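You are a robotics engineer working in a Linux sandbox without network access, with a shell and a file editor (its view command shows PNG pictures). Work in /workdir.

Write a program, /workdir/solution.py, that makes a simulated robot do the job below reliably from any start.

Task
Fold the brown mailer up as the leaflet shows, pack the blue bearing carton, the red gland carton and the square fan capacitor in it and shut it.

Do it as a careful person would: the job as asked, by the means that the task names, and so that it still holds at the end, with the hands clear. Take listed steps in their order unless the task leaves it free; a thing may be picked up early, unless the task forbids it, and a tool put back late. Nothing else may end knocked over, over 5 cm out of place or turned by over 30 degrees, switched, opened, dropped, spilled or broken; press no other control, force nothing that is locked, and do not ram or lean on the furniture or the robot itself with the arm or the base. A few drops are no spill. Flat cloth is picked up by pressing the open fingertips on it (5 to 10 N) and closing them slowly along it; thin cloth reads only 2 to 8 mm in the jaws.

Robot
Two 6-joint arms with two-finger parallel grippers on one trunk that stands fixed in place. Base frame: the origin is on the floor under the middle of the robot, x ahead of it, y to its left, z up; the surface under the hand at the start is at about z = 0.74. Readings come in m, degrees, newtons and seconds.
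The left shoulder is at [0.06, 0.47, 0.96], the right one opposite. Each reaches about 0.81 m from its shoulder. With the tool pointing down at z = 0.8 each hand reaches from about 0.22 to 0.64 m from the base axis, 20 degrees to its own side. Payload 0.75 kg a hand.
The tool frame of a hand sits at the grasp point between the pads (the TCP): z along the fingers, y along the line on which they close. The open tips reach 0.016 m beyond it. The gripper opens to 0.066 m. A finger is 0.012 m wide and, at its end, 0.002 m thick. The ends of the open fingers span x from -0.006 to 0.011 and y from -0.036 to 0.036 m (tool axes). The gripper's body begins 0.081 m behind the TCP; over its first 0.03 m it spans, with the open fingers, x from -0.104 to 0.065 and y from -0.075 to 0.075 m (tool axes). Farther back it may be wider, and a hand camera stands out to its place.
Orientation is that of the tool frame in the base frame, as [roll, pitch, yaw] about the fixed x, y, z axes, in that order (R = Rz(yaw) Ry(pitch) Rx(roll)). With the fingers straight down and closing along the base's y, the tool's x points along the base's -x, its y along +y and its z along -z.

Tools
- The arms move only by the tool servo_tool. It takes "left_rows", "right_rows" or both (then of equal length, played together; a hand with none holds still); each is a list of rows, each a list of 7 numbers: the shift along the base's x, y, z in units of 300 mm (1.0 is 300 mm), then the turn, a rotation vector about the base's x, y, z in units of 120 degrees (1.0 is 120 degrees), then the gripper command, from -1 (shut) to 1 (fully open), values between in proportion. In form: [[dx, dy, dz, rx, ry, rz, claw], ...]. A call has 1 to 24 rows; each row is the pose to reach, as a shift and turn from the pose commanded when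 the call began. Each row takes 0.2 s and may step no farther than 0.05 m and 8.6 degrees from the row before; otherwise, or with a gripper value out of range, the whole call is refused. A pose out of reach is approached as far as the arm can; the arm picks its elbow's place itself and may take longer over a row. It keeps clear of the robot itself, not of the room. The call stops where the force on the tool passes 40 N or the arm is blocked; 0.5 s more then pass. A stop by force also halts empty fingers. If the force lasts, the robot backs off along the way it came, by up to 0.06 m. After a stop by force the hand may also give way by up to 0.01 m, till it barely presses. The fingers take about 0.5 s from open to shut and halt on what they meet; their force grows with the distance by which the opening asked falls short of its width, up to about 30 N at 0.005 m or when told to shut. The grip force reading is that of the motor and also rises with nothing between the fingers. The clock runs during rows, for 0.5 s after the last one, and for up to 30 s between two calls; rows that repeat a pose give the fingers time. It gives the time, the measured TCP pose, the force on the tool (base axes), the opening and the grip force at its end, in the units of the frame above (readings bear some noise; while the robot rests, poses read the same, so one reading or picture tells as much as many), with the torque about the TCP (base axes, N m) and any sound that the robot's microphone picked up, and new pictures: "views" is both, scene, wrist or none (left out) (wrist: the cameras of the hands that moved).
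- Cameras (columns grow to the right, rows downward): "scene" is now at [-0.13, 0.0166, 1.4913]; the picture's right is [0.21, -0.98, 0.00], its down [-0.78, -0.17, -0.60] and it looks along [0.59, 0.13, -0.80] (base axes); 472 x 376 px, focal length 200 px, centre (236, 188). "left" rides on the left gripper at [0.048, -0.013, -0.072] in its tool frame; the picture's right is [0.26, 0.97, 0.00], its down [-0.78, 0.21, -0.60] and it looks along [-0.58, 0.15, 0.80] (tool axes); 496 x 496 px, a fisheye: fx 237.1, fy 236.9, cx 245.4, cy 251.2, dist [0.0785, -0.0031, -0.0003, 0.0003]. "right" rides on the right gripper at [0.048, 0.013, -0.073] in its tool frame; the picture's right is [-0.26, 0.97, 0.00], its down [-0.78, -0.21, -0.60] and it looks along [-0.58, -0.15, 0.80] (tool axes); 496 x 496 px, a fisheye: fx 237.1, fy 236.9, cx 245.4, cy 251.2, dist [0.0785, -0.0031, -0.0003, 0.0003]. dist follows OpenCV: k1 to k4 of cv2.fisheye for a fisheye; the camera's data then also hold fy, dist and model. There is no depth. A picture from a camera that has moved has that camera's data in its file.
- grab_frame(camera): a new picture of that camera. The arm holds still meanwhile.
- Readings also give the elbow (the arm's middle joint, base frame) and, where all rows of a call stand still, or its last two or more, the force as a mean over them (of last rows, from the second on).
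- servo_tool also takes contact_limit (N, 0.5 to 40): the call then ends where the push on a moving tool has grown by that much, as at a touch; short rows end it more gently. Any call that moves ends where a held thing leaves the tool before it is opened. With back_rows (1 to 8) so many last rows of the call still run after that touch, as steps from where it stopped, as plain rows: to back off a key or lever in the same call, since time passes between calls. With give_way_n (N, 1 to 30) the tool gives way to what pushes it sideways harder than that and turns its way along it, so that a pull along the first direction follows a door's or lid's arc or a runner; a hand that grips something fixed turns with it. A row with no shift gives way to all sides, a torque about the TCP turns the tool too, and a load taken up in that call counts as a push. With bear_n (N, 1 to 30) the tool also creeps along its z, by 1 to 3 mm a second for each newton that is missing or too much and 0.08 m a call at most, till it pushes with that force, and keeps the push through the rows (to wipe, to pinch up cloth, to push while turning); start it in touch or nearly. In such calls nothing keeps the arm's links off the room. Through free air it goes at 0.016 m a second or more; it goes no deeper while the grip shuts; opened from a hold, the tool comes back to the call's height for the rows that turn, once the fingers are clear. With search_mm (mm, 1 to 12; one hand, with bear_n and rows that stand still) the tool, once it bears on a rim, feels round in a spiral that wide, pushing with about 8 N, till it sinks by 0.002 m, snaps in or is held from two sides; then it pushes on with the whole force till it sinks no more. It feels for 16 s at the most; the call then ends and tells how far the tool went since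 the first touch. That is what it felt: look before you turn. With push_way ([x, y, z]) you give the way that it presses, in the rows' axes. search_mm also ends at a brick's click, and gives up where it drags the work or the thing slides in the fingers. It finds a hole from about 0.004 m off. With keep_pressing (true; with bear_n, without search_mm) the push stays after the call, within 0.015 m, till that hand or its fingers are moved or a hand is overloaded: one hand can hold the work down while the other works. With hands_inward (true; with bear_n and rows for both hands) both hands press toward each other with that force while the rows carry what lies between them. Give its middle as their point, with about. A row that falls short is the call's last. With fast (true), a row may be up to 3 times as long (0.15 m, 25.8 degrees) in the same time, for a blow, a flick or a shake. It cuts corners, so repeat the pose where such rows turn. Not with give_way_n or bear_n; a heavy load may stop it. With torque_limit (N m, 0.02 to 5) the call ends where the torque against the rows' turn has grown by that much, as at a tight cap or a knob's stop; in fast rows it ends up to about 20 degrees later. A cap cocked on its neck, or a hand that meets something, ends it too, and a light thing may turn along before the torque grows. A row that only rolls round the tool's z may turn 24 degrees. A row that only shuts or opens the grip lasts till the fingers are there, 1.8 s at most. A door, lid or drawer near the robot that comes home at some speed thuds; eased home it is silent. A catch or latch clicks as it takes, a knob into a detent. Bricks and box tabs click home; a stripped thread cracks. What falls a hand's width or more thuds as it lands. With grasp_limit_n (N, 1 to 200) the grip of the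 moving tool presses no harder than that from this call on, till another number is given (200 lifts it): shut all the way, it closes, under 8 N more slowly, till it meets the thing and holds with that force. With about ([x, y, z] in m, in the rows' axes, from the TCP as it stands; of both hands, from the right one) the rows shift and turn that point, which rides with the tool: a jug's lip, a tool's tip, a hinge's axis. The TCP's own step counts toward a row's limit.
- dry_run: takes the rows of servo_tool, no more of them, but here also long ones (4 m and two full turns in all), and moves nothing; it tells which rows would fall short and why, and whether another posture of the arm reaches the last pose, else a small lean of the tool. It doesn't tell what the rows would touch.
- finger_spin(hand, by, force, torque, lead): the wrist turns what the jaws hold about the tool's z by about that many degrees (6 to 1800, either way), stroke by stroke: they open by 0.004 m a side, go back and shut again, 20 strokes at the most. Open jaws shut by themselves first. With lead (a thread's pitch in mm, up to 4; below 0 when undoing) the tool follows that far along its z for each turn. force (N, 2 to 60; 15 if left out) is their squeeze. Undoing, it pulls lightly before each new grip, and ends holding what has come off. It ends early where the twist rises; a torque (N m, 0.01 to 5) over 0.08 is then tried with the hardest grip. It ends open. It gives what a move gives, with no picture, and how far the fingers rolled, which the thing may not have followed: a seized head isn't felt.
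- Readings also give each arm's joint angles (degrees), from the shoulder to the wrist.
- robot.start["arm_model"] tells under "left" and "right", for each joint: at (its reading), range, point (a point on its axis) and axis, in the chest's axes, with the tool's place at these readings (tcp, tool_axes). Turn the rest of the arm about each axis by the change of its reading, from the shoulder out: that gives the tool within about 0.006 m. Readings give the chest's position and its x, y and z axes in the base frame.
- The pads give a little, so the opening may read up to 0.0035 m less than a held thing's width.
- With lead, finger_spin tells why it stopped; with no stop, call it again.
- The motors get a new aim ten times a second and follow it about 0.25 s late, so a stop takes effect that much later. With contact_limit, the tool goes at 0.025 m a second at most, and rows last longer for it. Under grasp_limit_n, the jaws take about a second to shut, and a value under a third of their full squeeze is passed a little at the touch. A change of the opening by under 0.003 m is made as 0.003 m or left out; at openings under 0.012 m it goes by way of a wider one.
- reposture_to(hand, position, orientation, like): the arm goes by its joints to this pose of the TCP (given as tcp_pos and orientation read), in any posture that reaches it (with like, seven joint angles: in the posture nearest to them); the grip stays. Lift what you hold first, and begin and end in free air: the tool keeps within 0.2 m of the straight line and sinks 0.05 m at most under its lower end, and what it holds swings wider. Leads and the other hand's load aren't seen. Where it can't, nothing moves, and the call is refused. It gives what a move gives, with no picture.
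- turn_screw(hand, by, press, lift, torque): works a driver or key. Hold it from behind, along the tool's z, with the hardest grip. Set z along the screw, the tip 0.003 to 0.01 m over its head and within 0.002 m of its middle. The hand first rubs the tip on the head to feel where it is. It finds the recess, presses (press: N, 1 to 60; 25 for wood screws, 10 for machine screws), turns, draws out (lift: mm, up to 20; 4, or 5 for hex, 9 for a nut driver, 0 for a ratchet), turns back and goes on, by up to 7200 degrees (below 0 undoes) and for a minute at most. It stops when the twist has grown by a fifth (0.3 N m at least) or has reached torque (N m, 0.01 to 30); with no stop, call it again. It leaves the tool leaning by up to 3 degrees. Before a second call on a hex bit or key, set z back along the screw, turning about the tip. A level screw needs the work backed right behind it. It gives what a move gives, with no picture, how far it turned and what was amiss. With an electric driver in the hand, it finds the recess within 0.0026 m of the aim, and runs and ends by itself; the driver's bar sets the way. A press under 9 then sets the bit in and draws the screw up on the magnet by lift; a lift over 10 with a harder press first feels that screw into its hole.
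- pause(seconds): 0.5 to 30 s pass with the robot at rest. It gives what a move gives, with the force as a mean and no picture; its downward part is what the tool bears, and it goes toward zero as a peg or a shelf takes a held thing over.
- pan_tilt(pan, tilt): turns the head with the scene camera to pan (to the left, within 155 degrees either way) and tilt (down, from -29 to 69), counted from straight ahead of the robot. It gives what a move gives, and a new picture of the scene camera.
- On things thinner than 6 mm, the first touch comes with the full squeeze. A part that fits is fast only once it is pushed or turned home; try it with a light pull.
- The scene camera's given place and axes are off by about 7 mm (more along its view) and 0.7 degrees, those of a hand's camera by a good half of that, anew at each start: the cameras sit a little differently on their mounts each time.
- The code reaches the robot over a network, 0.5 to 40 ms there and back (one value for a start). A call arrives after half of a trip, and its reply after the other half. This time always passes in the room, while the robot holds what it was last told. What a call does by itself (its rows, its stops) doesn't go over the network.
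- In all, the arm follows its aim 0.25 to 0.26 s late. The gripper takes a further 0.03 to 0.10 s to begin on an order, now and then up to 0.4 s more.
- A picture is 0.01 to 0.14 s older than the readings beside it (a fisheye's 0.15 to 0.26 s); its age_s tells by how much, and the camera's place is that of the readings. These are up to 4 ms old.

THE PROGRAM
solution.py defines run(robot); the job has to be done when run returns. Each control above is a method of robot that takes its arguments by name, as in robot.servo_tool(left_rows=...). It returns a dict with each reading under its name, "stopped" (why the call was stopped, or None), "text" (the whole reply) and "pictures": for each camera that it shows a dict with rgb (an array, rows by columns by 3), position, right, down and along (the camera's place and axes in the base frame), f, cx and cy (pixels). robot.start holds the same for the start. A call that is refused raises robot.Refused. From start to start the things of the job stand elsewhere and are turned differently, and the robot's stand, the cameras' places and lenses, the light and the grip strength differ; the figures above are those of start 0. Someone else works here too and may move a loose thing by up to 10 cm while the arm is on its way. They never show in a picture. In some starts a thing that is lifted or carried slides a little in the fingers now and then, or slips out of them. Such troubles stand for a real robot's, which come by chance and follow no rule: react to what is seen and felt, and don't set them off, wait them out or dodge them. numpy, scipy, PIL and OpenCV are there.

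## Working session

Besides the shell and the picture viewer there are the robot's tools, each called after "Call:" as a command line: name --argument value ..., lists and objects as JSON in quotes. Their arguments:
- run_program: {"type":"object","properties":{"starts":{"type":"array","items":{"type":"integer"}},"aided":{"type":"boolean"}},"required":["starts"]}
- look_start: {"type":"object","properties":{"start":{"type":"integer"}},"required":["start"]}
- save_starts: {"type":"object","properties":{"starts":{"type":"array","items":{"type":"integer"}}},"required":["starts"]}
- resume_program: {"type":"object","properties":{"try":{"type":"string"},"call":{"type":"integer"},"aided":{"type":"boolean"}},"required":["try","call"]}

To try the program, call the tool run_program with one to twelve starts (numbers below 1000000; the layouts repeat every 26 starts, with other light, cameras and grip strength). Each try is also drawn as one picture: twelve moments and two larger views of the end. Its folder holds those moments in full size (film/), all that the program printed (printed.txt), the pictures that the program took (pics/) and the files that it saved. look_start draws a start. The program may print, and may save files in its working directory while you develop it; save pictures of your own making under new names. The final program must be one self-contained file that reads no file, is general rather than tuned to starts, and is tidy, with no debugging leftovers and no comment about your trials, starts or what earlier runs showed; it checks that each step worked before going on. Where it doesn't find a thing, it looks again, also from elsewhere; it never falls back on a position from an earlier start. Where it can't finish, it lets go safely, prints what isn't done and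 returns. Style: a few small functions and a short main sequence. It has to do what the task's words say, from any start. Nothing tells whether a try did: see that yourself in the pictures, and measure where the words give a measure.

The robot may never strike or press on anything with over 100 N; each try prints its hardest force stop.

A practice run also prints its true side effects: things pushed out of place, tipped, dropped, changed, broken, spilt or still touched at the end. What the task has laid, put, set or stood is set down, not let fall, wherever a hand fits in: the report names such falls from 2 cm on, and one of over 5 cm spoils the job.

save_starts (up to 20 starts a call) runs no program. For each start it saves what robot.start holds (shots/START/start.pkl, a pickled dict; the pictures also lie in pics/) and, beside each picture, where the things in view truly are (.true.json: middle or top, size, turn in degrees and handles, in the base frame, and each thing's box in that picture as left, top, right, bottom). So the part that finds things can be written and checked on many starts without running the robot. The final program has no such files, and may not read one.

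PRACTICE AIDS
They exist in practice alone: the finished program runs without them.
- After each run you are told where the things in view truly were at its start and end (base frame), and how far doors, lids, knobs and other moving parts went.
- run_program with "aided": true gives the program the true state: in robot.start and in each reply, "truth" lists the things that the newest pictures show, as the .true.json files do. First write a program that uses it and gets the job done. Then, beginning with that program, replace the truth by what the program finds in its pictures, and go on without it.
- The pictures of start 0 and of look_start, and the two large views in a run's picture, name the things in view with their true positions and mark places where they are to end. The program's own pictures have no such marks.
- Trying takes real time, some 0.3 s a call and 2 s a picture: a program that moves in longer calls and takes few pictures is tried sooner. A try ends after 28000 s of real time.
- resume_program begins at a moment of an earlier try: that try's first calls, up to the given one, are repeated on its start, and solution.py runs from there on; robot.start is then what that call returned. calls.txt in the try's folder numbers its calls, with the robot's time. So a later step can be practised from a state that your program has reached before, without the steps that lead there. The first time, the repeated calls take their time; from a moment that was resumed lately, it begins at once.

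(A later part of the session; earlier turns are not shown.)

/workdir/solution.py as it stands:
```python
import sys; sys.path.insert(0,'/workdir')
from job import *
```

```bash
cd /workdir && cat job.py
```

```text
from dev import *
OTHER = {'left': 'right', 'right': 'left'}
UP = np.array([0, 0, 1.])
WALLS = {'front': -1, 'back': 1}
BENCH = 390.0

class Stuck(Exception):
    pass

# ---------------------------------------------------------------- poses by the mailer

def each(path):
    return {hand: path(hand) for hand in HANDS}

def raised(X, height):
    return pose(p=height * UP) @ X

def backed(X, length):
    return X @ pose(p=[0, 0, -length])

def finger(width=OPEN):
    """The tip of the finger that lies lowest when a hand leans in from its side; with a negative width, the other one."""
    return TIP + [0, width / 2, 0]

def place(c, hand, at, lean=0, heading=90, roll=-90, point=TIP, tilt=0):
    """A hand's pose by the mailer's axes, mirrored for the right hand; at heading 90 it leans in from its own side, at 0 from the front."""
    s = SIDE[hand]
    R = hand_at(np.zeros(3), -heading * s, lean, roll * s)[:3, :3] @ turn([0, -tilt, 0])
    return c.box @ pose(R, np.multiply(at, [1, s, 1]) - R @ (point * [1, s, 1]))

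def where(c, hand, point=TIP):
    s = SIDE[hand]
    return apply(inv(c.box) @ c.arms[hand].pose, point * [1, s, 1]) * [1, s, 1]

def on_panel(c, hand, name, u, w, off=0, **angles):
    """Where a point of the blank's underside gets to, by the hand's mirrored axes, with the creases at these angles."""
    s, full = SIDE[hand], lambda key: key if key in PANELS else f'{hand} {key}'.replace('_', ' ')
    frames = panel_frames({**c.angles, **{full(key): angle for key, angle in angles.items()}})
    return apply(frames[full(name)], [u, s * w, -off]) * [1, s, 1]

def side_arc(u, hinge, radius, angle):
    a = np.radians(angle)
    return np.array([u, hinge + radius * np.cos(a), CARD / 2 + radius * np.sin(a)])

def stand_by(c, *hands):
    c.move(**{hand: place(c, hand, [-60, 200, 130], 35) for hand in hands})

def lookout(hand, variant=0):
    x, y, z, yaw = ((330, 460, 220, -20), (400, 330, 260, -70), (440, 480, 240, 30))[variant % 3]
    return hand_at([x, y * SIDE[hand], TABLE + z], yaw * SIDE[hand])

def withdraw(c, variant=0):
    c.move(250, **each(lambda hand: (lookout(hand, variant), OPEN)))

def pinch(c, *hands):
    """Shut the fingers; tells whether each hand has card between them."""
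    c.move(hold=4, **{hand: (None, 0) for hand in hands})
    say('pinch', *[c.arms[hand].width for hand in hands])
    return all(1 < c.arms[hand].width < 22 for hand in hands)

def let_go(c, *hands):
    for hand in hands:
        c.arms[hand].load = np.zeros(3)
    c.move(hold=3, **{hand: (None, 26) for hand in hands})
    c.move(**{hand: backed(c.arms[hand].target, 70) for hand in hands})

def press(c, force, *hands):
    for hand in hands:
        c.arms[hand].load = -force * UP
    c.move(hold=4, **{hand: (None, None) for hand in hands})

# ---------------------------------------------------------------- finding the blank and making room

def find_blank(c):
    """Find the flat blank and calibrate both arms and the scene camera on it."""
    for hand in HANDS:
        c.jump(hand, lookout(hand))
    for pan in (0, 0, 20, -20):
        c.take(c.robot.pan_tilt(pan=pan, tilt=54))
        scene = c.view('scene')
        c.box, score = search_mailer(scene, {}, np.array([380, 0]), 280, np.arange(-60, 61, 3))
        say('blank', score, c.box[:2, 3], yaw_of(c.box))
        if score > .25:
            surveyed = c.survey()
            withdraw(c)
            if surveyed:
                return c.align_scene()
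    raise Stuck('the flat mailer was not found')

def slide(c, x):
    """Drag the mailer with two fingertips to the middle of the table, square to the robot."""
    goal = planar(x, 0, 0)
    for _ in range(4):
        if apart(c.box, goal) < 14:
            return
        u, shift = np.interp(c.box[0, 3], [260, 380], [40, -10]), np.clip(c.box[1, 3] / 2, -90, 90)
        both = lambda box, z: each(lambda hand: box @ inv(c.box) @ place(c, hand, [u, 130 - shift * SIDE[hand], z], 25))
        c.move(**{hand: (X, 0) for hand, X in both(c.box, 70).items()})
        c.go(**both(c.box, 10))
        if c.look(HANDS) < 12:
            c.move(30, 0, **both(c.box, 2))
            for arm in c.arms.values():
                arm.load = -5 * UP
            c.move(**both(c.box, 2))
            c.move(60, **each(lambda hand: [both(blend(c.box, goal, s), 2)[hand] for s in (.25, .5, .75, 1)]))
            for arm in c.arms.values():
                arm.load = np.zeros(3)
            c.box = goal
        c.move(**each(lambda hand: [raised(c.arms[hand].target, z) for z in (0, 10, 80)]))
        c.look(HANDS)
    if apart(c.box, goal) > 40:
        raise Stuck('the mailer would not slide into place')

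# ---------------------------------------------------------------- handling the items

def spot_item(c, name, wrong=()):
    """Find an item roughly, by the best sighting of the three cameras that lies off the leaflet and off the places found empty."""
    barred = lambda P: ((P[..., 0] > c.depth - 10) & (abs(P[..., 1]) < 250)) + sum(norm(P - spot, axis=-1) < 30 for spot in wrong)
    sightings = [search_item(c.bare_view(camera), name, np.array([460, y]), (250, size), 4, barred=barred)
                 for camera, y, size in (('scene', 0, 660), ('left', 360, 300), ('right', -360, 300))]
    say('spot', name, *[np.r_[score * 100, X[:2, 3]] for X, score in sightings], item_truth(c, name))
    return max(sightings, key=lambda sighting: sighting[1])[0]

def touches_mailer(c, X, margin=8):
    frames = panel_frames(c.angles)
    P = np.vstack([apply(inv(X) @ c.box @ frames[name], points[:, :3]) for name, points in RIMS.items()])
    return any(((P > low - margin) & (P < high + margin)).all(1).any() for low, high in BULK)

def grasps(c, hand, name, leans, worst=8):
    """Ways to hold an item by two of its sides, each as the hand's pose in the item's frame; the best first."""
    arm, item, found = c.arms[hand], c.items[name], []
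    others = [other[:3, 3] for key, other in c.items.items() if key != name]
    for yaw in range(90, 450, 90 if ITEMS[name][1] == ITEMS[name][2] else 180):
        for lean in leans:
            hold = hand_at([0, 0, 4.5], yaw, lean)
            (q, easy), (_, easy_above) = arm.solve(item @ hold), arm.solve(item @ backed(hold, 60))
            body = apply(item @ hold, BODY)
            crowded = sum(norm(apply(item @ hold, finger(w)) - other) < 48 for other in others for w in (OPEN, -OPEN))
            crowded += ((body[:, 0] > c.depth - 15) & (abs(body[:, 1]) < 330)).any()
            crowded += 2 * any(touches_mailer(c, item @ backed(hold, length)) for length in (0, 35)) + 9 * touches_mailer(c, item @ backed(hold, 70))
            if crowded <= worst and easy and easy_above and not ((body[:, 0] < 185) & (body[:, 2] < TABLE + 105)).any():
                found.append((abs(lean) + abs(q[5]) / 10 + 50 * crowded, hold))
    return [hold for _, hold in sorted(found, key=lambda pair: pair[0])]

def close_in(c, name):
    """Bring the nearer hand over an item and measure its place from there; tells which hand."""
    wrong = []
    for attempt in range(9):
        hand = HANDS[int(c.items[name][1, 3] < 0)]
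        holds = grasps(c, hand, name, LEANS)
        if holds:
            c.swing(hand, c.items[name] @ backed(holds[0], 70), OPEN)
            seen, score = search_item(c.bare_view(hand), name, c.items[name][:2, 3], 50, 1)
            say('close', name, score * 100, seen[:2, 3], yaw_of(seen), item_truth(c, name))
            if score > .5:
                shift, c.items[name] = norm((seen - c.items[name])[:3, 3]), seen
                if shift < 25:
                    return hand
                continue
        wrong.append(c.items[name][:3, 3])
        c.swing(hand, lookout(hand))
        withdraw(c, attempt)
        c.items[name] = spot_item(c, name, wrong[-2:])
        withdraw(c)
    raise Stuck(f'the {name} was not found within reach')

def holds_item(c, hand, name):
    return abs(c.arms[hand].width - ITEMS[name][1] + 1) < 4

def pick(c, hand, name, hold):
    """Take an item up a little; tells the hand's pose in the item's frame, or None if it isn't held."""
    arm, width = c.arms[hand], ITEMS[name][1]
    c.swing(hand, c.items[name] @ backed(hold, 50), OPEN)
    seen, score = search_item(c.bare_view(hand), name, c.items[name][:2, 3], 16, 1)
    say('pick', name, score * 100, seen[:2, 3], yaw_of(seen), item_truth(c, name))
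    if score < .5:
        return None
    period = 90 if width == ITEMS[name][2] else 180
    item = c.items[name] = planar(*seen[:2, 3], yaw_of(c.items[name]) + (yaw_of(seen @ inv(c.items[name])) + period / 2) % period - period / 2)
    c.go(80, **{hand: item @ backed(hold, 24)})
    c.move(50, **{hand: item @ hold})
    say('down', apply(inv(item) @ arm.pose, TIP))
    if arm.pose[2, 3] < arm.target[2, 3] + 5:
        c.squeeze = 18
        c.move(hold=5, **{hand: (None, 0)})
        say('grip', arm.width)
        if holds_item(c, hand, name):
            c.carrying = True
            held = inv(item) @ arm.pose
            c.move(80, **{hand: raised(item @ hold, 26)})
            if holds_item(c, hand, name):
                return held
    release(c, hand, OPEN)

def release(c, hand, width):
    c.squeeze, c.carrying = 200, False
    c.move(hold=3, **{hand: (None, width)})
    c.move(**{hand: backed(c.arms[hand].target, 70)})

def in_the_way(c, p, x):
    """Whether a point of the table lies where the hands will work, or where the blank will pass on its way there."""
    swept = np.vstack([apply(blend(c.box, planar(x, 0, 0), s), FLAT_RIM[::3, :3]) for s in np.linspace(.15, 1, 7)])
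    return abs(p[1]) < (415 if abs(p[0] - BENCH) < 105 else 335) or norm(swept[:, :2] - p[:2], axis=1).min() < 48

def parking(c, hand, name, hold, scene, x):
    """The free spot nearest to the hand's side of the work, where it can set the item down."""
    rgb, P = top_view(*scene, (430, 450 * SIDE[hand]), (220, 200), 5, TABLE)
    bare = (colours(rgb)['green'] > .1) | (norm(P - c.items[name][:3, 3], axis=2) < 50)
    room = cv2.distanceTransform(bare.astype(np.uint8), cv2.DIST_L2, 5)[8:-8:2, 8:-8:2] * 5
    spots = P[8:-8:2, 8:-8:2].reshape(-1, 3)
    for k in np.argsort(norm(spots[:, :2] - [400, 440 * SIDE[hand]], axis=1) + 20 * np.maximum(65 - room.ravel(), 0)):
        spot = planar(*spots[k, :2], yaw_of(c.items[name]))
        if not in_the_way(c, spots[k], x) and c.arms[hand].solve(spot @ hold)[1]:
            return spot

def park(c, name, x):
    """Carry an item, low over the table, to a free spot beside the work."""
    for _ in range(6):
        scene = c.view('scene')
        hand = close_in(c, name)
        for hold in grasps(c, hand, name, LEANS):
            spot = parking(c, hand, name, hold, scene, x)
            if spot is not None:
                break
        else:
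            break
        held = pick(c, hand, name, hold)
        if held is not None:
            c.move(120, **{hand: raised(spot @ held, 26)})
            if holds_item(c, hand, name):
                c.move(50, **{hand: raised(spot @ held, .5)})
            c.items[name] = c.arms[hand].pose @ inv(held)
            c.items[name] = planar(*c.items[name][:2, 3], yaw_of(c.items[name]))
            release(c, hand, OPEN)
            close_in(c, name)
        c.swing(hand, lookout(hand))
        if held is not None and not in_the_way(c, c.items[name][:3, 3] + [0, 12 * SIDE[hand], 0], x):
            return
    raise Stuck(f'the {name} could not be moved out of the way')

def make_room(c):
    """Clear the items from the work and lay the blank there, short of the leaflet."""
    c.depth = free_depth(c.view('scene'))
    x = np.clip(c.depth - 305, 290, BENCH)
    c.items = {name: spot_item(c, name) for name in ITEMS}
    for name in sorted(ITEMS, key=lambda name: -abs(c.items[name][1, 3])):
        if in_the_way(c, c.items[name][:3, 3] - [0, 10 * np.sign(c.items[name][1, 3]), 0], x):
            park(c, name, x)
    c.look()
    slide(c, x)
    c.survey()

# ---------------------------------------------------------------- folding

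def pry_up(c, hand, name, u, edge, angle, tilt=0):
    """Press one finger on the card, shut the other on a flap's edge, and tip the hand over."""
    arm, gap = c.arms[hand], 3
    corner = np.array([5. * (tilt > 0), 0, 0])
    at = lambda z, a=0, width=OPEN: place(c, hand, [u, edge + gap - OPEN, z], 1.8 - a, point=finger(-width) + corner, tilt=tilt)
    c.move(**{hand: (at(70), OPEN)})
    for force in (14, 16, 18, 18):
        c.go(**{hand: (at(12), OPEN)})
        c.look([hand])
        c.go(40, .7, **{hand: at(6)})
        c.move(20, 0, **{hand: at(2.5)})
        arm.contact = finger(-OPEN * arm.side) + corner
        press(c, force, hand)
        c.squeeze, arm.grip = 4, 0
        c.move(hold=6, **{hand: at(2.5, 0, OPEN - gap)})
        say('shut', arm.width, where(c, hand, finger(-arm.width) + corner), where(c, hand, finger(arm.width) + corner))
        for a in (3, 12, angle):
            if arm.width > 55:
                c.move(**{hand: at(2.5, a, arm.width)})
        say('tipped', arm.width, where(c, hand, finger(-arm.width) + corner), where(c, hand, finger(arm.width) + corner), c.reply[hand + '_contact_force'])
        lifted = arm.width > 50
        c.squeeze, arm.grip, arm.load = 200, OPEN if lifted else arm.width, np.zeros(3)
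        c.move(hold=5, **{hand: (None, None)})
        c.move(**{hand: [raised(arm.target, 20), (at(70), OPEN)]})
        arm.contact = TIP
        if lifted:
            c.angles[name] = .46 * angle - 5
            return stand_by(c, hand)
    raise Stuck(f'the {name} would not lift')

def ear_grip(c, hand, wall, angle, depth=10, radius=42):
    """The pose that holds an ear near its crease, from the side, when its wall stands at `angle`."""
    s, ear = SIDE[hand], f'{hand} {wall} ear'
    over = np.interp(angle, [115, 160], [0, 1]) * (wall == 'front')
    along = hand_at(np.zeros(3), (8 * over - 90) * s, 45 + angle / 45 + 12 * (wall == 'back') * np.sin(np.radians(angle)) - 17 * over)[:3, 2]
    bend = np.degrees(np.arctan(panel_frames({wall: angle})[wall][:3, 2] @ along / (s * along[1])))
    c.angles.update({wall: angle, ear: bend})
    E = panel_frames(c.angles)[ear]
    return c.box @ tool(apply(E, [WALLS[wall] * (56.5 + radius), s * (95 + depth), CARD / 2]), along, -s * E[:3, 2])

def pinch_ears(c, wall):
    at = lambda hand, r, a, width, z=0: (place(c, hand, side_arc((98.5 - 6 * (r > 30)) * WALLS[wall], 95, r, a) + z * UP, 45 + 10 * (a < 20), point=finger(width)), width)
    c.move(**each(lambda hand: at(hand, 75, 0, OPEN, 60)))
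    c.go(**each(lambda hand: at(hand, 66, 0, OPEN, 8)))
    c.look(HANDS, [f'{hand} {wall} ear' for hand in HANDS])
    c.go(40, **each(lambda hand: at(hand, 58, 0, OPEN, 3)))
    c.move(60, **each(lambda hand: [at(hand, 41, 6, OPEN), at(hand, 41, 35, 40), at(hand, 24, 33, 16)]))
    c.move(40, **each(lambda hand: (ear_grip(c, hand, wall, 0), 12)))
    return pinch(c, *HANDS)

def raise_wall(c, wall):
    """Hold a wall by both ears and roll it far past upright, since the crease springs back."""
< truncated lines 307-356 >
...np.linspace(-10, most, 12)]})
    snap(c, 'swept', ('scene',))
    c.move(**{hand: [poke(bend) for bend in (135, 110, 85, 60, 45)] + [poke(30, 70, 50)]})
    c.angles[hand + ' back ear'] = 86

def pinch_front_ear(c, hand):
    """Sweep the ear round with one finger and pinch it to the front wall with the other."""
    at = lambda u, width, w, z=28: (place(c, hand, [u, w, z], 35, roll=180, point=finger(width)), width)
    arm = c.arms[hand]
    c.swing(hand, *at(-92, 0, 150, 90))
    c.go(**{hand: at(-92, 0, 139)})
    c.move(80, **{hand: [at(-76, 0, 139), at(-76, 32, 137), at(-76, 52, 125), at(-76, 58, 103)]})
    c.move(80, **{hand: [at(-76, 52, 78), at(-72, 32, 62)]})
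    c.squeeze = 12
    c.move(hold=4, **{hand: (at(-56, 6, 60)[0], 0)})
    snap(c, 'pinch', ('scene',))
    c.squeeze, pinched = 200, 4 < arm.width < 13 and norm(apply(arm.pose, TIP) - apply(arm.target, TIP)) < 9
    c.move(80, **{hand: [at(-56, 22, 62), at(-56, 34, 80), at(-56, 38, 102), at(-72, 50, 116), at(-72, 50, 150, 90)]})
    return pinched

def fold_ears(c, hand):
    front, back, pinched = hand + ' front ear', hand + ' back ear', False
    c.look(HANDS)
    for _ in range(3):
        if c.angles[back] < 45:
            sweep_back_ear(c, hand)
        pinched = pinched or pinch_front_ear(c, hand)
        c.angles[front] = 86 * pinched
        stand_by(c, hand)
        c.look(HANDS, search={back: (86, -5, 25)})
        snap(c, 'ears', ('scene', hand))
        if pinched and c.angles[back] > 45:
            return
    raise Stuck(f'the {hand} ears would not fold in')

def side_grip(c, hand, outer, fold, reach=36, lean=None, width=None):
    """The upper fingertip on the inner wall and the lower one on the outer wall, or as near to it as `lean` and `width` allow."""
    top = min(.47 * fold, 64)
    upper = on_panel(c, hand, 'inner', -12, 168.2 + reach, outer=outer, top=top, inner=fold - top)
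    lower = on_panel(c, hand, 'outer', -12, 127.7, outer=outer)
    if lean is None:
        lean, width = np.degrees(np.arctan2(upper[2] - lower[2], lower[1] - upper[1])), norm(upper - lower)
    return place(c, hand, upper, lean, point=finger(-width), tilt=np.interp(lean, [10, 45], [20, 6])), width

def side_path(c, hand):
    return [side_grip(c, hand, *a) for a in (
        (0, 4, 50, 45, 0), (8, 20, 44, 45, 0), (30, 30, 42, 47, 0), (45, 36, 40, 49, 20), (60, 44, 37, 50, 54), (80, 60, 36, 50, 60),
        (90, 90), (90, 112), (90, 135), (90, 155), (90, 170), (90, 180))]

def roll_side(c, hand):
    """Raise the side wall with one finger and roll its inner half over the ears with the other."""
    c.move(**{hand: (place(c, hand, [-12, 245, 60], 45), 0)})
    c.go(**{hand: place(c, hand, [-12, 240, 7], 45)})
    for grip in side_path(c, hand):
        c.move(60, **{hand: grip})
    pinch(c, hand)
    snap(c, 'shut', ('scene', hand))
    c.move(**{hand: side_grip(c, hand, 90, 180, 39, -6, 9)[0]})

def lock_side(c, hand):
    """Rock the pinched side wall, which draws its inner half down, till both tabs click into their slots."""
    arm = c.arms[hand]
    pivot, arm.load = where(c, hand, finger(arm.width)), -4 * UP
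    def rock(lean, squeeze):
        c.squeeze = squeeze
        c.move(hold=3, **{hand: (None, 0)})
        c.move(hold=3, **{hand: (place(c, hand, pivot, lean, point=finger(arm.width), tilt=20), 0)})
        snap(c, f'rock{lean}', ('scene',))
    for _ in range(5):
        if c.clicks < 2:
            rock(9, 4 if arm.width < 11 else 200)
            rock(-7, 200)

def fold_side(c, hand):
    fold_ears(c, hand)
    c.clicks = 0
    roll_side(c, hand)
    lock_side(c, hand)
    if c.clicks < 2:
        raise Stuck(f'the tabs of the {hand} side would not click in')
    c.angles.update({f'{hand} {name}': 90 for name in ('outer', 'top', 'inner', 'front ear', 'back ear')})

def square_up(c):
    """With both side walls in the hands, draw the tray to the place where it is packed."""
    goal = planar(BENCH - 30, 0, 0)
    for arm in c.arms.values():
        arm.load = np.zeros(3)
    c.move(40, **each(lambda hand: goal @ inv(c.box) @ c.arms[hand].target))
    c.box = goal

def seat_sides(c):
    """Press both side walls down on their tabs."""
    top = lambda z: each(lambda hand: (place(c, hand, [-15, 85, z], 45, roll=-60), 0))
    let_go(c, *HANDS)
    c.move(**top(90))
    c.go(**top(72))
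    c.move(30, **top(65))
    press(c, 12, *HANDS)
    press(c, 0, *HANDS)
    c.move(**top(90))
    stand_by(c, *HANDS)

def loosen_sides(c):
    """Bend the ends of the side walls up a little, so that a finger gets under them later."""
    stand_by(c, *HANDS)
    for hand in HANDS:
        pry_up(c, hand, hand + ' inner', 0, 229.7, 45)

def fold_back(c):
    fold_wall(c, 'back')
    slide(c, BENCH)

def fold_front(c):
    fold_wall(c, 'front')
    stand_by(c, *HANDS)

def fold_left(c):
    c.look(HANDS, ['back'])
    hold_back_wall(c, 'right')
    fold_side(c, 'left')

def fold_right(c):
    press(c, 7, 'left')
    let_go(c, 'right')
    c.swing('right', place(c, 'right', [-60, 200, 130], 35))
    fold_side(c, 'right')

def finish_tray(c):
    c.angles.update(front=89, back=89)
    square_up(c)
    seat_sides(c)
    c.look(HANDS, ['lid'])
    snap(c, 'tray', ('scene', 'left', 'right'))
    withdraw(c)

# ---------------------------------------------------------------- packing

SPOTS = {'blue bearing carton': (-18, -32, -4), 'red gland carton': (-18, 32, -4), 'square fan capacitor': (28, 0, -25)}

def carry_in(c, hand, name):
    """Carry the held item round the lid and over a side wall, and set it down in the mailer."""
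    (u, v, lean), s = SPOTS[name], SIDE[hand]
    at = lambda u, v, z, lean=lean: c.box @ hand_at([u, v, CARD + 4.5 + z], 180, lean)
    steps = (lambda: c.swing(hand, at(-40, 270 * s, 30, 0)), c.look, lambda: c.move(**{hand: [at(-35, 200 * s, 80, -4), at(u - 20, v, 80)]}),
             lambda: c.go(60, **{hand: at(u - 4, v, 62)}), lambda: c.go(60, **{hand: at(u, v, 22)}))
    for step in steps:
        step()
        if c.arms[hand].width < 20:
            return False
    for z in (12, 0):
        if c.arms[hand].pose[2, 3] < c.arms[hand].target[2, 3] + 3:
            c.move(30, **{hand: at(u, v, z)})
    c.squeeze, c.carrying = 200, False
    c.move(hold=3, **{hand: (None, ITEMS[name][1] + 9)})
    c.move(80, **{hand: at(u - 10 * (lean < -10), v, 80)})
    snap(c, 'laid', (hand, 'scene'))
    say(item_truth(c, name))
    c.move(**{hand: [at(u - 25, v, 90), at(-40, 270 * s, 100, 0)]})
    return True

def fell_inside(c, hand, name):
    """Look for an item that slipped from the fingers below where the hand stopped; tells whether it lies in the mailer."""
    below = c.arms[hand].pose[:2, 3]
    c.move(**{hand: (pose(p=[0, 0, TABLE + 100 - c.arms[hand].target[2, 3]]) @ c.arms[hand].target, OPEN)})
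    c.items[name] = search_item(c.bare_view(hand), name, below, 70, 2)[0]
    say('fell', name, c.items[name][:2, 3], item_truth(c, name))
    c.move(**{hand: c.box @ hand_at([-40, 270 * SIDE[hand], 105], 180)})
    return (abs(apply(inv(c.box), c.items[name][:3, 3])[:2]) < [55, 90]).all()

def pack(c, name):
    for attempt in range(6):
        hand = close_in(c, name)
        holds = grasps(c, hand, name, SPOTS[name][2:], attempt)
        if not holds:
            park(c, name, BENCH)
        elif pick(c, hand, name, holds[0]) is not None:
            done = carry_in(c, hand, name)
            c.squeeze, c.carrying = 200, False
            done = done or fell_inside(c, hand, name)
            c.swing(hand, lookout(hand), OPEN)
            if done:
                del c.items[name]
                return
    raise Stuck(f'the {name} could not be packed')

# ---------------------------------------------------------------- shutting the lid

def tuck_grip(c, hand, bend):
    """The pose that holds the tuck flap by its end, from the side, when it is bent by `bend`."""
    s = SIDE[hand]
    return c.box @ panel_frames({**c.angles, 'tuck': bend})['tuck'] @ tool([263, s * 62, CARD / 2], [0, -s, 0], [0, 0, s])

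def bend_tuck(c, hand):
    for _ in range(3):
        c.swing(hand, backed(tuck_grip(c, hand, c.angles['tuck']), 100), 26)
        c.look([hand], ['lid', 'tuck'])
        X = tuck_grip(c, hand, c.angles['tuck'])
        c.go(100, **{hand: [backed(X, 45), X]})
        if pinch(c, hand):
            c.arms[hand].load = -5 * UP
            c.move(**{hand: [tuck_grip(c, hand, bend) for bend in (*range(0, 136, 15), 115, 95, 74)]})
            c.angles['tuck'] = 60
            return let_go(c, hand)
        let_go(c, hand)
    raise Stuck('the tuck flap could not be held')

def wing_grip(c, hand, lid, bend):
    """The pose that holds a wing of the lid by its outer edge, tipped outward as far as the pinch allows."""
    s, lean, wing = SIDE[hand], np.radians(72 - .9 * max(lid, 0)), hand + ' wing'
    grip = tool([198, s * 131, CARD / 2], [-np.cos(lean), -s * np.sin(lean), 0], [0, 0, -s], TIP - [0, 0, 12])
    return c.box @ panel_frames({**c.angles, 'lid': lid, wing: bend})[wing] @ grip @ about(TIP, [s * np.interp(bend, [60, 89, 98], [0, 4, 10]), 0, 0])

def turn_wrist_over(c, hand):
    c.swing(hand, place(c, hand, [0, 280, 150], 60, roll=-45))
    c.jump(hand, c.arms[hand].target, True)

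def pinch_wings(c):
    for hand in HANDS:
        turn_wrist_over(c, hand)
        c.swing(hand, backed(wing_grip(c, hand, 0, 0), 80), 36)
    for _ in range(3):
        c.look(HANDS, ['lid', 'tuck'])
        c.go(100, **each(lambda hand: [(backed(wing_grip(c, hand, c.angles['lid'], 0), length), 36) for length in (40, 0)]))
        if pinch(c, *HANDS):
            return
        let_go(c, *HANDS)
    raise Stuck('the wings of the lid could not be held')

def lead_wings_in(c):
    """Turn both wings forward together and draw the lid down by them till they are between the walls."""
    c.box = planar(BENCH + 35, 8, 0)
    c.move(60, **each(lambda hand: wing_grip(c, hand, 0, 0)))
    for arm in c.arms.values():
        arm.load = -2 * UP
    c.move(**each(lambda hand: [wing_grip(c, hand, 0, bend) for bend in np.linspace(0, 84, 8)]))
    for arm in c.arms.values():
        arm.load = np.array([0, -3 * arm.side, -2])
    c.move(**each(lambda hand: wing_grip(c, hand, 0, 98)))
    c.squeeze = 8
    c.move(60, **each(lambda hand: [wing_grip(c, hand, lid, bend) for lid, bend in ((10, 98), (20, 98), (30, 98), (40, 96), (50, 93))]))
    snap(c, 'down', ('scene',))
    c.squeeze = 200
    for arm in c.arms.values():
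        arm.load = -1 * UP
    c.move(**each(lambda hand: wing_grip(c, hand, 50, 89)))
    c.angles.update({'lid': 50, 'tuck': 55, 'left wing': 89, 'right wing': 89})

def leave_wing(c, hand):
    X = c.arms[hand].target
    c.arms[hand].load = np.zeros(3)
    c.move(hold=4, **{hand: (None, 26)})
    c.move(60, **{hand: [pose(p=shift) @ X for shift in ([-36, 0, 10], [-44, 40 * SIDE[hand], 22])]})
    c.move(**{hand: place(c, hand, [-40, 200, 130], 66, 30, 0)})
    turn_wrist_over(c, hand)

def astride(c, hand, lid, bend, back):
    """One fingertip on the tuck flap and the other on the lid, `back` from their crease."""
    rear, front = (on_panel(c, hand, name, 229.5 + r, -20, lid=lid, tuck=bend) for name, r in (('lid', -back), ('tuck', 35)))
    width, lean = norm(rear - front), np.degrees(np.arctan2(rear[2] - front[2], rear[0] - front[0]))
    return place(c, hand, rear, lean, 0, 90, finger(width), 20 - lean / 2), width

def cage_lid(c, hand):
    """Set the open fingers astride the lid's front crease, so that the lid can't spring up."""
    stand_by(c, hand)
    c.look([hand], ['lid', 'tuck'])
    X, width = astride(c, hand, 48, 54, 26)
    c.swing(hand, raised(X, 35), width)
    c.go(**{hand: raised(X, 10)})
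    c.push(hand, [(X, width)])
    snap(c, 'corner', ('scene',))

def behind(c, hand, u, w=24, z=42):
    return place(c, hand, [u, w, z], 55, 110, -75, TIP + [5, 0, 0])

def back_stop(c, hand):
    """Set the shut fingers against the back wall, so that the mailer can't slide away."""
    c.move(**{hand: [(behind(c, hand, 75, 170, 100), 0), behind(c, hand, 75, 50, 70)]})
    c.go(80, **{hand: behind(c, hand, 68)})
    c.move(20, **{hand: behind(c, hand, 58)})
    c.box = c.box @ pose(p=[where(c, hand, TIP + [5, 0, 0])[0] - 58, 0, 0])

def tuck_in(c, hand):
    """Push the tuck flap under the lid, lower it behind the front wall and press the lid home."""
    c.push(hand, [astride(c, hand, *a) for a in ((48, 75, 30), (49, 95, 35), (50, 116, 42), (56, 116, 44), (62, 116, 45), (68, 116, 45))])
    snap(c, 'in', ('scene', hand))
    on_lid = lambda lid, lean: (place(c, hand, on_panel(c, hand, 'lid', 188, -20, lid=lid), lean, 0, 90, finger(62), 20), 62)
    c.push(hand, [on_lid(71, 2), on_lid(81, -2)])
    c.move(40, **{hand: on_lid(91, -4)})
    press(c, 6, hand)
    snap(c, 'pressed', ('scene', hand))
    press(c, 0, hand)
    c.move(**{hand: raised(c.arms[hand].target, 60)})
    c.angles.update({'lid': 88, 'tuck': 90})

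def fold_tuck(c):
    c.angles.update(lid=0, tuck=0)
    bend_tuck(c, 'right')

def fold_wings(c):
    pinch_wings(c)
    lead_wings_in(c)

def shut_lid(c):
    leave_wing(c, 'right')
    cage_lid(c, 'right')
    leave_wing(c, 'left')
    stand_by(c, 'left')
    c.look(['left'], ['lid', 'tuck'])
    back_stop(c, 'left')
    tuck_in(c, 'right')
    c.move(left=[behind(c, 'left', 72, 40, 60), behind(c, 'left', 75, 170, 100)])
    stand_by(c, *HANDS)
    c.look(HANDS)
    lid = search_angle([c.view(name) for name in ('scene', *HANDS)], c.box, c.angles, 'lid', np.arange(90, 0, -10))
    say('lid', lid)
    snap(c, 'end', ('scene', 'left', 'right'))
    if lid < 80:
        raise Stuck('the lid would not stay shut')

# ---------------------------------------------------------------- the job

def stand_clear(c):
    """Open both hands, draw them back along the fingers and take them up out of the way."""
    c.squeeze, c.carrying = 200, False
    let_go(c, *HANDS)
    c.move(**each(lambda hand: raised(c.arms[hand].target, max(TABLE + 160 - c.arms[hand].target[2, 3], 0))))

STEPS = [('find the mailer', find_blank), ('make room', make_room), ('loosen the side walls', loosen_sides),
         ('raise the back wall', fold_back), ('raise the front wall', fold_front),
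         ('fold the left side', fold_left), ('fold the right side', fold_right), ('seat the side walls', finish_tray),
         *[(f'pack the {name}', lambda c, name=name: pack(c, name)) for name in SPOTS],
         ('bend the tuck flap', fold_tuck), ('fold the wings in', fold_wings), ('shut the lid', shut_lid)]

def run(robot):
    c, steps = Cell(robot), list(STEPS)
    c, steps = resume(robot, steps)  # dev
    try:
        while steps:
            steps[0][1](c)
            mark(c, f's{STEPS.index(steps[0]) + 1}')
            steps.pop(0)
        withdraw(c)
    except (Stuck, robot.Refused) as trouble:
        print(f'Stopped because {trouble}. Not done:', ', '.join(name for name, _ in steps))
        stand_clear(c)
```

```bash
cd /workdir && sed -n 288,362p lib.py
```

```text
    return *state(x), int((abs(misfit(x)) < 1).sum())

def search_angle(views, box, angles, name, choices):
    """The angle of one crease at which the mailer best covers the card that the views show."""
    shades = [card_shade(pic['rgb'].astype(np.float32)) for pic, _ in views]
    scores = [sum((cover(pic, inv(camera) @ box, panel_frames({**angles, name: a})) * shade).sum() for (pic, camera), shade in zip(views, shades)) for a in choices]
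    return choices[int(np.argmax(scores))]

# ---------------------------------------------------------------- the arms

TIP = np.array([3., 0, 16])
OPEN = 66.
DEAD_BAND = np.array([.2, 1.1, .45, .25, .25, .25])
STIFFNESS = np.array([1.5, 4.6, 6, .3, 1.2, .3])
JOINTS = [0, 1, 3, 4, 5, 6]
STATIONS = [([50, 150, 160], -30, -15, 0), ([-10, 150, 105], -60, 0, 0), ([100, 170, 100], -100, 0, 0),
            ([10, 140, 80], -100, 45, 0), ([70, 150, 80], -10, -15, 0), ([40, 130, 80], -80, 10, -60)]

BODY = np.array([[30, 76, -72], [30, -76, -72], [-38, 76, -72], [-38, -76, -72], [66, 0, -70], [-113, 22, -94], [-113, -22, -94]])
BULK = np.array([[[-15, -52, -20], [16, 52, 16]], [[-27, -62, -72], [30, 62, -20]], [[-38, -76, -103], [30, 76, -72]],
                 [[30, -31, -92], [66, 31, -70]], [[-113, -22, -135], [-38, 22, -94]], [[-37, -37, -230], [37, 37, -103]]])
FINGER = np.array([[[-2, 0, 16], [8, 0, 16], [8, 2, 16], [-2, 2, 16]], [[-27, 6, -50], [26, 6, -50], [26, 30, -50], [-27, 30, -50]],
                   [[-27, 6, -66], [20, 6, -66], [20, 75, -62], [-27, 75, -66]], [[-5, 20, -32], [20, 20, -32], [20, 75, -32], [-5, 75, -32]]])
LEANS = (0, 12, -12, 25, -25, 38)

def finger_edges(width):
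    """Points on the outline of both fingers as the hand's camera sees it, with tangents and outward ways."""
    out = []
    for s in (1, -1):
        a, b, inner, heel, outer, core = (np.array([x, s * (y + width / 2), z]) for x, y, z in (
            (8, 0, 16), (-1.8, 0, 16), (-23.5, 6, -44.5), (8, 2.1, 16), (16.2, 19.6, -24.5), (2, 4, 0)))
        for p, q, steps in ((a, b, np.linspace(.25, .75, 5)), (b, inner, np.linspace(.08, .9, 14)), (heel, outer, np.linspace(.08, .8, 14))):
            out += [[p + t * (q - p), unit(q - p), (p + t * (q - p) - core) * .1] for t in steps]
    return np.array(out).transpose(1, 0, 2)

class Arm:
    load = borne = np.zeros(3)
    contact = TIP

    def __init__(self, name, start):
        self.name, self.side = name, SIDE[name]
        model, chest = start['arm_model'][name], np.array(start['chest position'])
        self.zero, self.limits = np.array(model['at'])[JOINTS], np.array(model['range'])[JOINTS]
        self.points, self.axes = (np.array(model['point'])[JOINTS] + chest) * 1000, unit(np.array(model['axis'])[JOINTS])
        self.tool = pose(Rotation.from_matrix(np.array(model['tool_axes']).T).as_matrix(), (model['tcp'] + chest) * 1000)
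        self.offsets, self.bias, self.grip = np.zeros(6), np.array([0, -1., 0, 0, 0, 0]), OPEN
        self.read(start)
        self.mount = inv(self.reading) @ stated_camera(start['pictures'][name])
        self.mount[:3, 3] = 48.3, -12.8 * self.side, -73
        self.command, self.aim, self.trail = self.reading, self.q, np.zeros(6)

    def forward(self, q, jacobian=False):
        T, points, axes = np.eye(4), [], []
        for point, axis, angle in zip(self.points, self.axes, q - self.zero):
            points.append(apply(T, point))
            axes.append(T[:3, :3] @ axis)
            T = T @ about(point, axis * angle)
        T = T @ self.tool
        if jacobian:
            return T, np.vstack([np.transpose(axes), np.radians(np.cross(axes, T[:3, 3] - points).T)])
        return T

    def inverse(self, X, q, spare=0):
        weights = np.array([3, 3, 3, 1, 1, 1])
        for _ in range(25):
            T, J = self.forward(q, True)
            e, J = np.r_[turn_of(X[:3, :3] @ T[:3, :3].T), X[:3, 3] - T[:3, 3]] * weights, J * weights[:, None]
            if abs(e).max() < .01:
                break
            step = np.linalg.solve(J.T @ J + .01 * np.eye(6), J.T @ e)
            q = q + step * min(1, 15 / abs(step).max())
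            q[:5] = np.clip(q[:5], *self.limits[:5].T)
        return np.r_[q[:5], np.clip(q[5], *self.limits[5] + [spare, -spare])]

    def solve(self, X):
```

```bash
cd /workdir && sed -n 303,360p job.py; cat fake.py; cat lg
```

```text
    return pinch(c, *HANDS)

def raise_wall(c, wall):
    """Hold a wall by both ears and roll it far past upright, since the crease springs back."""
    arc = lambda a, b: each(lambda hand: [ear_grip(c, hand, wall, t) for t in np.linspace(a, b, int(abs(b - a) / 9) + 2)[1:]])
    most = 174 if wall == 'front' else 160
    c.move(**arc(0, most))
    snap(c, 'over', ('scene',))
    c.move(**arc(most, 100))
    let_go(c, *HANDS)
    c.angles.update({wall: 86, f'left {wall} ear': -6, f'right {wall} ear': -6})
    c.look(HANDS, search={wall: np.arange(2, 100, 12)})
    snap(c, 'free', ('scene', 'left'))

def fold_wall(c, wall):
    flip = lambda: [c.jump(hand, place(c, hand, [60, 220, 130], 50), True) for hand in HANDS if wall == 'back']
    stand_by(c, *HANDS)
    for hand in HANDS:
        pry_up(c, hand, f'{hand} {wall} ear', 80 * WALLS[wall], 147.3, 33, tilt=30 * (wall == 'back'))
    flip()
    for _ in range(3):
        if pinch_ears(c, wall):
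            break
        let_go(c, *HANDS)
    else:
        raise Stuck(f'the ears of the {wall} wall could not be held')
    raise_wall(c, wall)
    c.move(**each(lambda hand: place(c, hand, [60 * WALLS[wall], 240, 130], 50)))
    flip()
    if c.angles[wall] < 70:
        raise Stuck(f'the {wall} wall would not stay up')

def wall_grip(c, hand, angle):
    """The pose that holds the back wall by its end, under the lid's wing."""
    s, lean = SIDE[hand], np.radians(65)
    return c.box @ panel_frames({'back': angle})['back'] @ tool([102, s * 85, CARD / 2], [-np.cos(lean), -s * np.sin(lean), 0], [0, 0, -s])

def hold_back_wall(c, hand, angle=86):
    for _ in range(3):
        c.swing(hand, raised(backed(wall_grip(c, hand, c.angles['back']), 85), 10), 32)
        c.go(80, **{hand: [backed(wall_grip(c, hand, c.angles['back']), length) for length in (50, 0)]})
        if pinch(c, hand):
            c.arms[hand].load, c.angles['back'] = -7 * UP, angle
            return c.move(**{hand: wall_grip(c, hand, angle)})
        let_go(c, hand)
        c.swing(hand, place(c, hand, [-60, 200, 130], 35))
        c.look(HANDS, ['back'])
    raise Stuck('the back wall could not be held')

def sweep_back_ear(c, hand, most=165):
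    poke = lambda bend, out=40, up=0: place(c, hand, on_panel(c, hand, 'back ear', 90, 95 + out, 4, back_ear=bend) + up * UP, 54, tilt=np.interp(bend, [0, 100, 160], [2, 8, 18]))
    c.move(**{hand: (poke(-25, 75, 15), 0)})
    c.go(**{hand: poke(-28)})
    c.move(100, **{hand: [poke(bend) for bend in np.linspace(-10, most, 12)]})
    snap(c, 'swept', ('scene',))
    c.move(**{hand: [poke(bend) for bend in (135, 110, 85, 60, 45)] + [poke(30, 70, 50)]})
    c.angles[hand + ' back ear'] = 86

"""offline kinematic check of solution.run from a checkpoint"""
import os,sys,pickle,glob,numpy as np,lib,dev
from lib import *
def boxpts(x,y,z,n=4): return np.stack(np.meshgrid(np.linspace(*x,n),np.linspace(*y,2*n),np.linspace(*z,n)),-1).reshape(-1,3)
def parts(w,side):
    F=[]
    for s in (1,-1):
        sec=np.array([[16,-2,8,0,2],[-20,-15,16,3.6,19],[-40,-22,24,5.6,25],[-55,-27,30,6,27],[-72,-27,30,6,28]],float)
        for z in np.arange(16,-73,-4):
            x0,x1,y0,y1=[np.interp(-z,-sec[:,0],sec[:,k]) for k in (1,2,3,4)]
            F+=[[x,s*(y+w/2),z] for x in np.linspace(x0,x1,4) for y in (y0,y1)]
    return {'finger':np.array(F),'rail':boxpts((-38,30),(-76,76),(-103,-72),6),'fish':boxpts((30,66),(-13*side-18,-13*side+18),(-92,-70)),
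            'd405':np.vstack([boxpts((-113,-60),(-22,22),(-135,-94)),boxpts((-60,-38),(-22,22),(-115,-95))]),'wrist':boxpts((-37,37),(-30,30),(-230,-103),5)}
def panel_gap(P,name):
    q=OUTLINES[name]; near=np.flatnonzero(abs(P[:,2]-1.5)<25)
    if not len(near): return 99
    d=np.array([-cv2.pointPolygonTest(q,(float(P[i,0]),float(P[i,1])),True) for i in near])
    return np.hypot(np.maximum(d,0),np.maximum(abs(P[near,2]-1.5)-1.5,0)).min()
def gaps(box,angles,X,w,side,skip=0):
    out={}; F=panel_frames(angles)
    for k,P in parts(w,side).items():
        P=P[P[:,2]<16-skip]
        for n in PANELS:
            g=panel_gap(apply(inv(box@F[n])@X,P),n)
            if g<8: out[k+'/'+n]=round(g)
    return out
class FakeRobot:
    n=0; Refused=KeyboardInterrupt; truth=[dict(name='brown mailer',centre=0,yaw=0,tilt=0)]
    def pause(s,**k): return None
def install(c,verbose=False):
    from scipy.spatial import cKDTree
    st={'t':0}
    def commands(self,arm,steps,hold):
        out=[]
        for X,grip in steps:
            q=arm.inverse(X,arm.aim+arm.offsets,8)-arm.offsets
            out.append((X,grip,q,abs(q-arm.aim).max())); arm.aim,arm.grip=q,grip
        return out
    def play(self,cmds):
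        import traceback
        fr=[f for f in traceback.extract_stack() if f.filename.endswith(('job.py','solution.py'))][-1]
        warn={}
        def note(k,v,lo=True):
            warn[k]=round(float((min if lo else max)(warn.get(k,v),v)))
        for i in range(len(next(iter(cmds.values())))):
            st['t']+=.2; pts={}
            for h,a in self.arms.items():
                if h in cmds:
                    X,g,q,dq=cmds[h][i]; a.q=q; a.width=(g if g>0 else 62 if self.squeeze<5 else 45 if self.carrying else 7); self.clicks+=1; e=norm((a.pose-X)[:3,3])+norm(turn_of(a.pose@inv(X)))
                    if e>1: note(h[0]+' IK',e,0)
                    if abs(q[4])<12: note(h[0]+' q6',abs(q[4]))
                    if dq>14: note(h[0]+' dq',dq,0)
                    m=np.minimum(q-a.limits[:,0],a.limits[:,1]-q)
                    if m.min()<4: note(h[0]+f' lim{m.argmin()}',m.min())
                pts[h]={k:apply(a.pose,P) for k,P in parts(a.width,a.side).items()}
                if h in cmds:
                    for k,P in pts[h].items():
                        if k!='finger' and P[:,2].min()<TABLE+9: note(h[0]+' table '+k,P[:,2].min()-TABLE)
                        d=np.hypot(np.maximum(P[:,0]-170,0),np.maximum(P[:,2]-830,0)).min()
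                        if d<15: note(h[0]+' plate '+k,d)
                    if verbose:
                        for k,g in gaps(self.box,self.angles,a.pose,a.width,a.side,25).items(): note(h[0]+' '+k,g)
            d=cKDTree(np.vstack(list(pts['left'].values()))).query(np.vstack(list(pts['right'].values())))[0].min()
            if d<25: note('hands',d)
        if warn: print(f'  {fr.name}:{fr.lineno}',warn)
        return True
    def jump(self,name,X,flip=False):
        a=self.arms[name]; q=a.inverse(X,a.q+a.offsets)
        if flip: q=np.r_[q[:3], q[3] % 360 - 180, -q[4], q[5] % 360 - 180]
        a.aim=a.q=a.inverse(X,q)-a.offsets; print('jump',name,a.q)
    def look(self,cams=(),free=(),search={}):
        for k,v in search.items(): self.angles[k]=86
        return 0
    Cell.commands,Cell.play,Cell.jump,Cell.look=commands,play,jump,look
    Cell.go=lambda self,speed=150,within=1.5,**p:self.move(speed,**p)
    Cell.take=lambda self,r:None
    Cell.push=lambda self,name,path,*a,**k:self.move(**{name:list(path)})
    dev.snap=lambda *a,**k:{}
    dev.mark=lambda c,n:print('MARK',n,round(st['t']))
    dev.say=lib.say=lambda *a:None
    c.robot=FakeRobot()
    import job
    truth={'square fan capacitor':planar(488,-165,-101),'blue bearing carton':planar(398,440,112),'red gland carton':planar(571,367,108)}
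    truth.update(eval(os.environ.get('ITEMS','{}')))
    job.spot_item=lambda c,n,w=():c.items.get(n,truth[n]) if getattr(c,'faked',0) else truth[n]
    job.search_item=lambda view,n,centre,*a:(c.items[n],1)
    job.holds_item=lambda *a:True
    Cell.bare_view=Cell.view=lambda s,n:None
    job.top_view=lambda *a:top_view({'rgb':np.zeros((9,9,3),np.uint8)+np.uint8(TABLE_COLOUR),'f':0,'cx':4,'cy':4},np.eye(4),*a[-4:])
    Cell.view=lambda s,n:()
    job.item_truth=lambda *a:None
    job.search_angle=lambda *a:90
    for a in c.arms.values(): a.q=a.aim
if __name__=='__main__':
    f=sorted(glob.glob(f'runs/*/ck_{sys.argv[1]}.pkl'))[-1]; c=pickle.load(open(f,'rb'))[2]
    dev.begin=lambda r:(c,sys.argv[1])
    install(c,'-v' in sys.argv)
    if '-b' in sys.argv: c.box=planar(*eval(sys.argv[sys.argv.index('-b')+1]))
    import job; job.Cell=lambda r:c
    import solution; solution.run(c.robot)
#!/bin/bash
# lg RUN [from-pattern]
f=$(ls -d runs/$1*/log.txt); for x in $f; do echo "== $x"; sed -n "/${2:-.}/,/${3:-NEVER}/p" $x | sed 's/box=//; s/[LR]\(front\|back\)E=\(89\|90\)[0-9.]* *//g; s/[LR]wing=[01]\.[0-9] *//g; s/stopped in row//; s/; the commanded pose is now the measured one//' | cut -c1-${W:-215}; done
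```

```bash
cd /workdir && grep -h -E "^(shut|tipped) [0-9]" runs/05[01]*/log.txt | cut -c1-120; ./lg 051_start0 'MARK s7' | head -40
```

```text
shut 62.6 [  0.2 166.9   2.6] [  0.4 229.5   0.7]
tipped 59.4 [  0.4 167.8   3.7] [  0.5 212.   43.3] [-6.3, 15.6, 22.9]
shut 62.3 [  2.  167.2   2.4] [  2.3 229.5   1. ]
tipped 60.6 [  1.5 166.1   3.6] [  1.  211.2  44.1] [-3.8, -17.7, 22.9]
shut 62.3 [80.7 84.9  2.3] [ 79.9 147.2   0.2]
tipped 59.4 [80.5 84.3  3.3] [ 79.  136.3  31.9] [-2.0, 13.1, 19.0]
shut 61.5 [80.6 87.   3.1] [ 79.1 148.4   0.6]
tipped 58.9 [80.2 86.6  3.7] [ 78.4 138.5  31.5] [-1.7, -15.7, 20.7]
shut 64.4 [-78.9  82.7   2.7] [-78.7 147.    0.5]
tipped 57.7 [-79.3  86.5   3.6] [-79.2 136.3  32.7] [-3.4, 14.0, 19.1]
shut 63.5 [-79.4  83.3   2.4] [-79.5 146.8   0.7]
tipped 57.7 [-79.5  85.5   3.8] [-79.9 135.1  33.3] [-4.1, -18.9, 20.5]
shut 64.8 [  1.5 164.8   3.1] [  2.4 229.5   0.8]
tipped 61.8 [  1.3 164.4   4.1] [  1.6 210.7  45.1] [0.2, 10.3, 19.9]
shut 61.2 [  0.8 167.9   2.7] [  1.6 229.    1.1]
tipped 57.8 [  1.3 168.3   4.1] [  1.4 210.7  43.3] [-1.5, -11.7, 24.6]
shut 64.0 [80.8 84.1  2.9] [ 80.3 148.    0.6]
tipped 56.2 [80.  88.4  3.9] [ 78.7 137.2  31.6] [1.3, 9.1, 22.0]
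shut 61.4 [79.4 86.2  2.9] [ 78.5 147.5   1.1]
tipped 57.2 [78.9 87.2  3.4] [ 78.2 136.8  31.9] [1.0, -14.6, 19.0]
shut 62.0 [-79.3  85.1   3.4] [-78.8 147.    1.6]
tipped 56.2 [-79.   87.1   4. ] [-79.3 135.3  32.9] [-5.3, 19.4, 24.8]
shut 62.0 [-79.7  85.9   2.6] [-79.2 147.9   0.8]
tipped 53.2 [-79.   90.6   3.8] [-79.2 136.   31.6] [-1.9, -8.7, 10.2]
shut 51.5 [  1.9 176.5   2.9] [  2.5 228.    2.1]
tipped 51.5 [  1.9 176.5   2.9] [  2.5 228.    2.1] [1.2, 2.9, 22.9]
shut 62.4 [ -1.1 166.5   2.9] [ -0.6 228.9   1.3]
tipped 58.2 [ -1.1 168.9   3.7] [ -1.4 211.7  43.2] [-8.0, -16.6, 24.7]
shut 63.4 [79.4 84.9  3.1] [ 78.4 148.3   0.8]
tipped 59.5 [79.2 85.6  3.8] [ 77.9 137.7  32.5] [-1.8, 13.0, 19.6]
shut 62.7 [80.1 84.5  2.9] [ 79.2 147.2   0.6]
tipped 59.2 [79.2 84.7  3.7] [ 77.7 136.6  32.1] [-1.7, -12.7, 20.3]
shut 60.5 [-79.1  86.    3. ] [-78.6 146.5   1.6]
tipped 53.4 [-78.1  89.1   3.9] [-78.6 134.6  31.9] [-2.7, 8.5, 18.6]
shut 63.0 [-78.8  82.9   2.6] [-78.3 145.9   0.7]
tipped 58.6 [-78.7  84.    3.4] [-78.8 134.5  33. ] [-4.4, -13.3, 20.4]
== runs/051_start0/log.txt
MARK s7 call 446 t 605.0
look l r n 702 moved 5.3 [363.4  -2.2  -0.9] err [1.4 3.8 0.1] Linner=90/95.5 Ltop=90/83.9 lid=2/0.1
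tray L [-65.1 199.5 136.7] 0.0 R [ -60.9 -199.7  131.1] 0.0 ([0.362, -0.006, 0.741], -1.0, 0) Rtop=89.5 Ltop=83.9 Router=89.6 Rinner=89.9 Louter=89.6 Linner=95.5 front=89.4 
MARK s8 call 467 t 630.8
```

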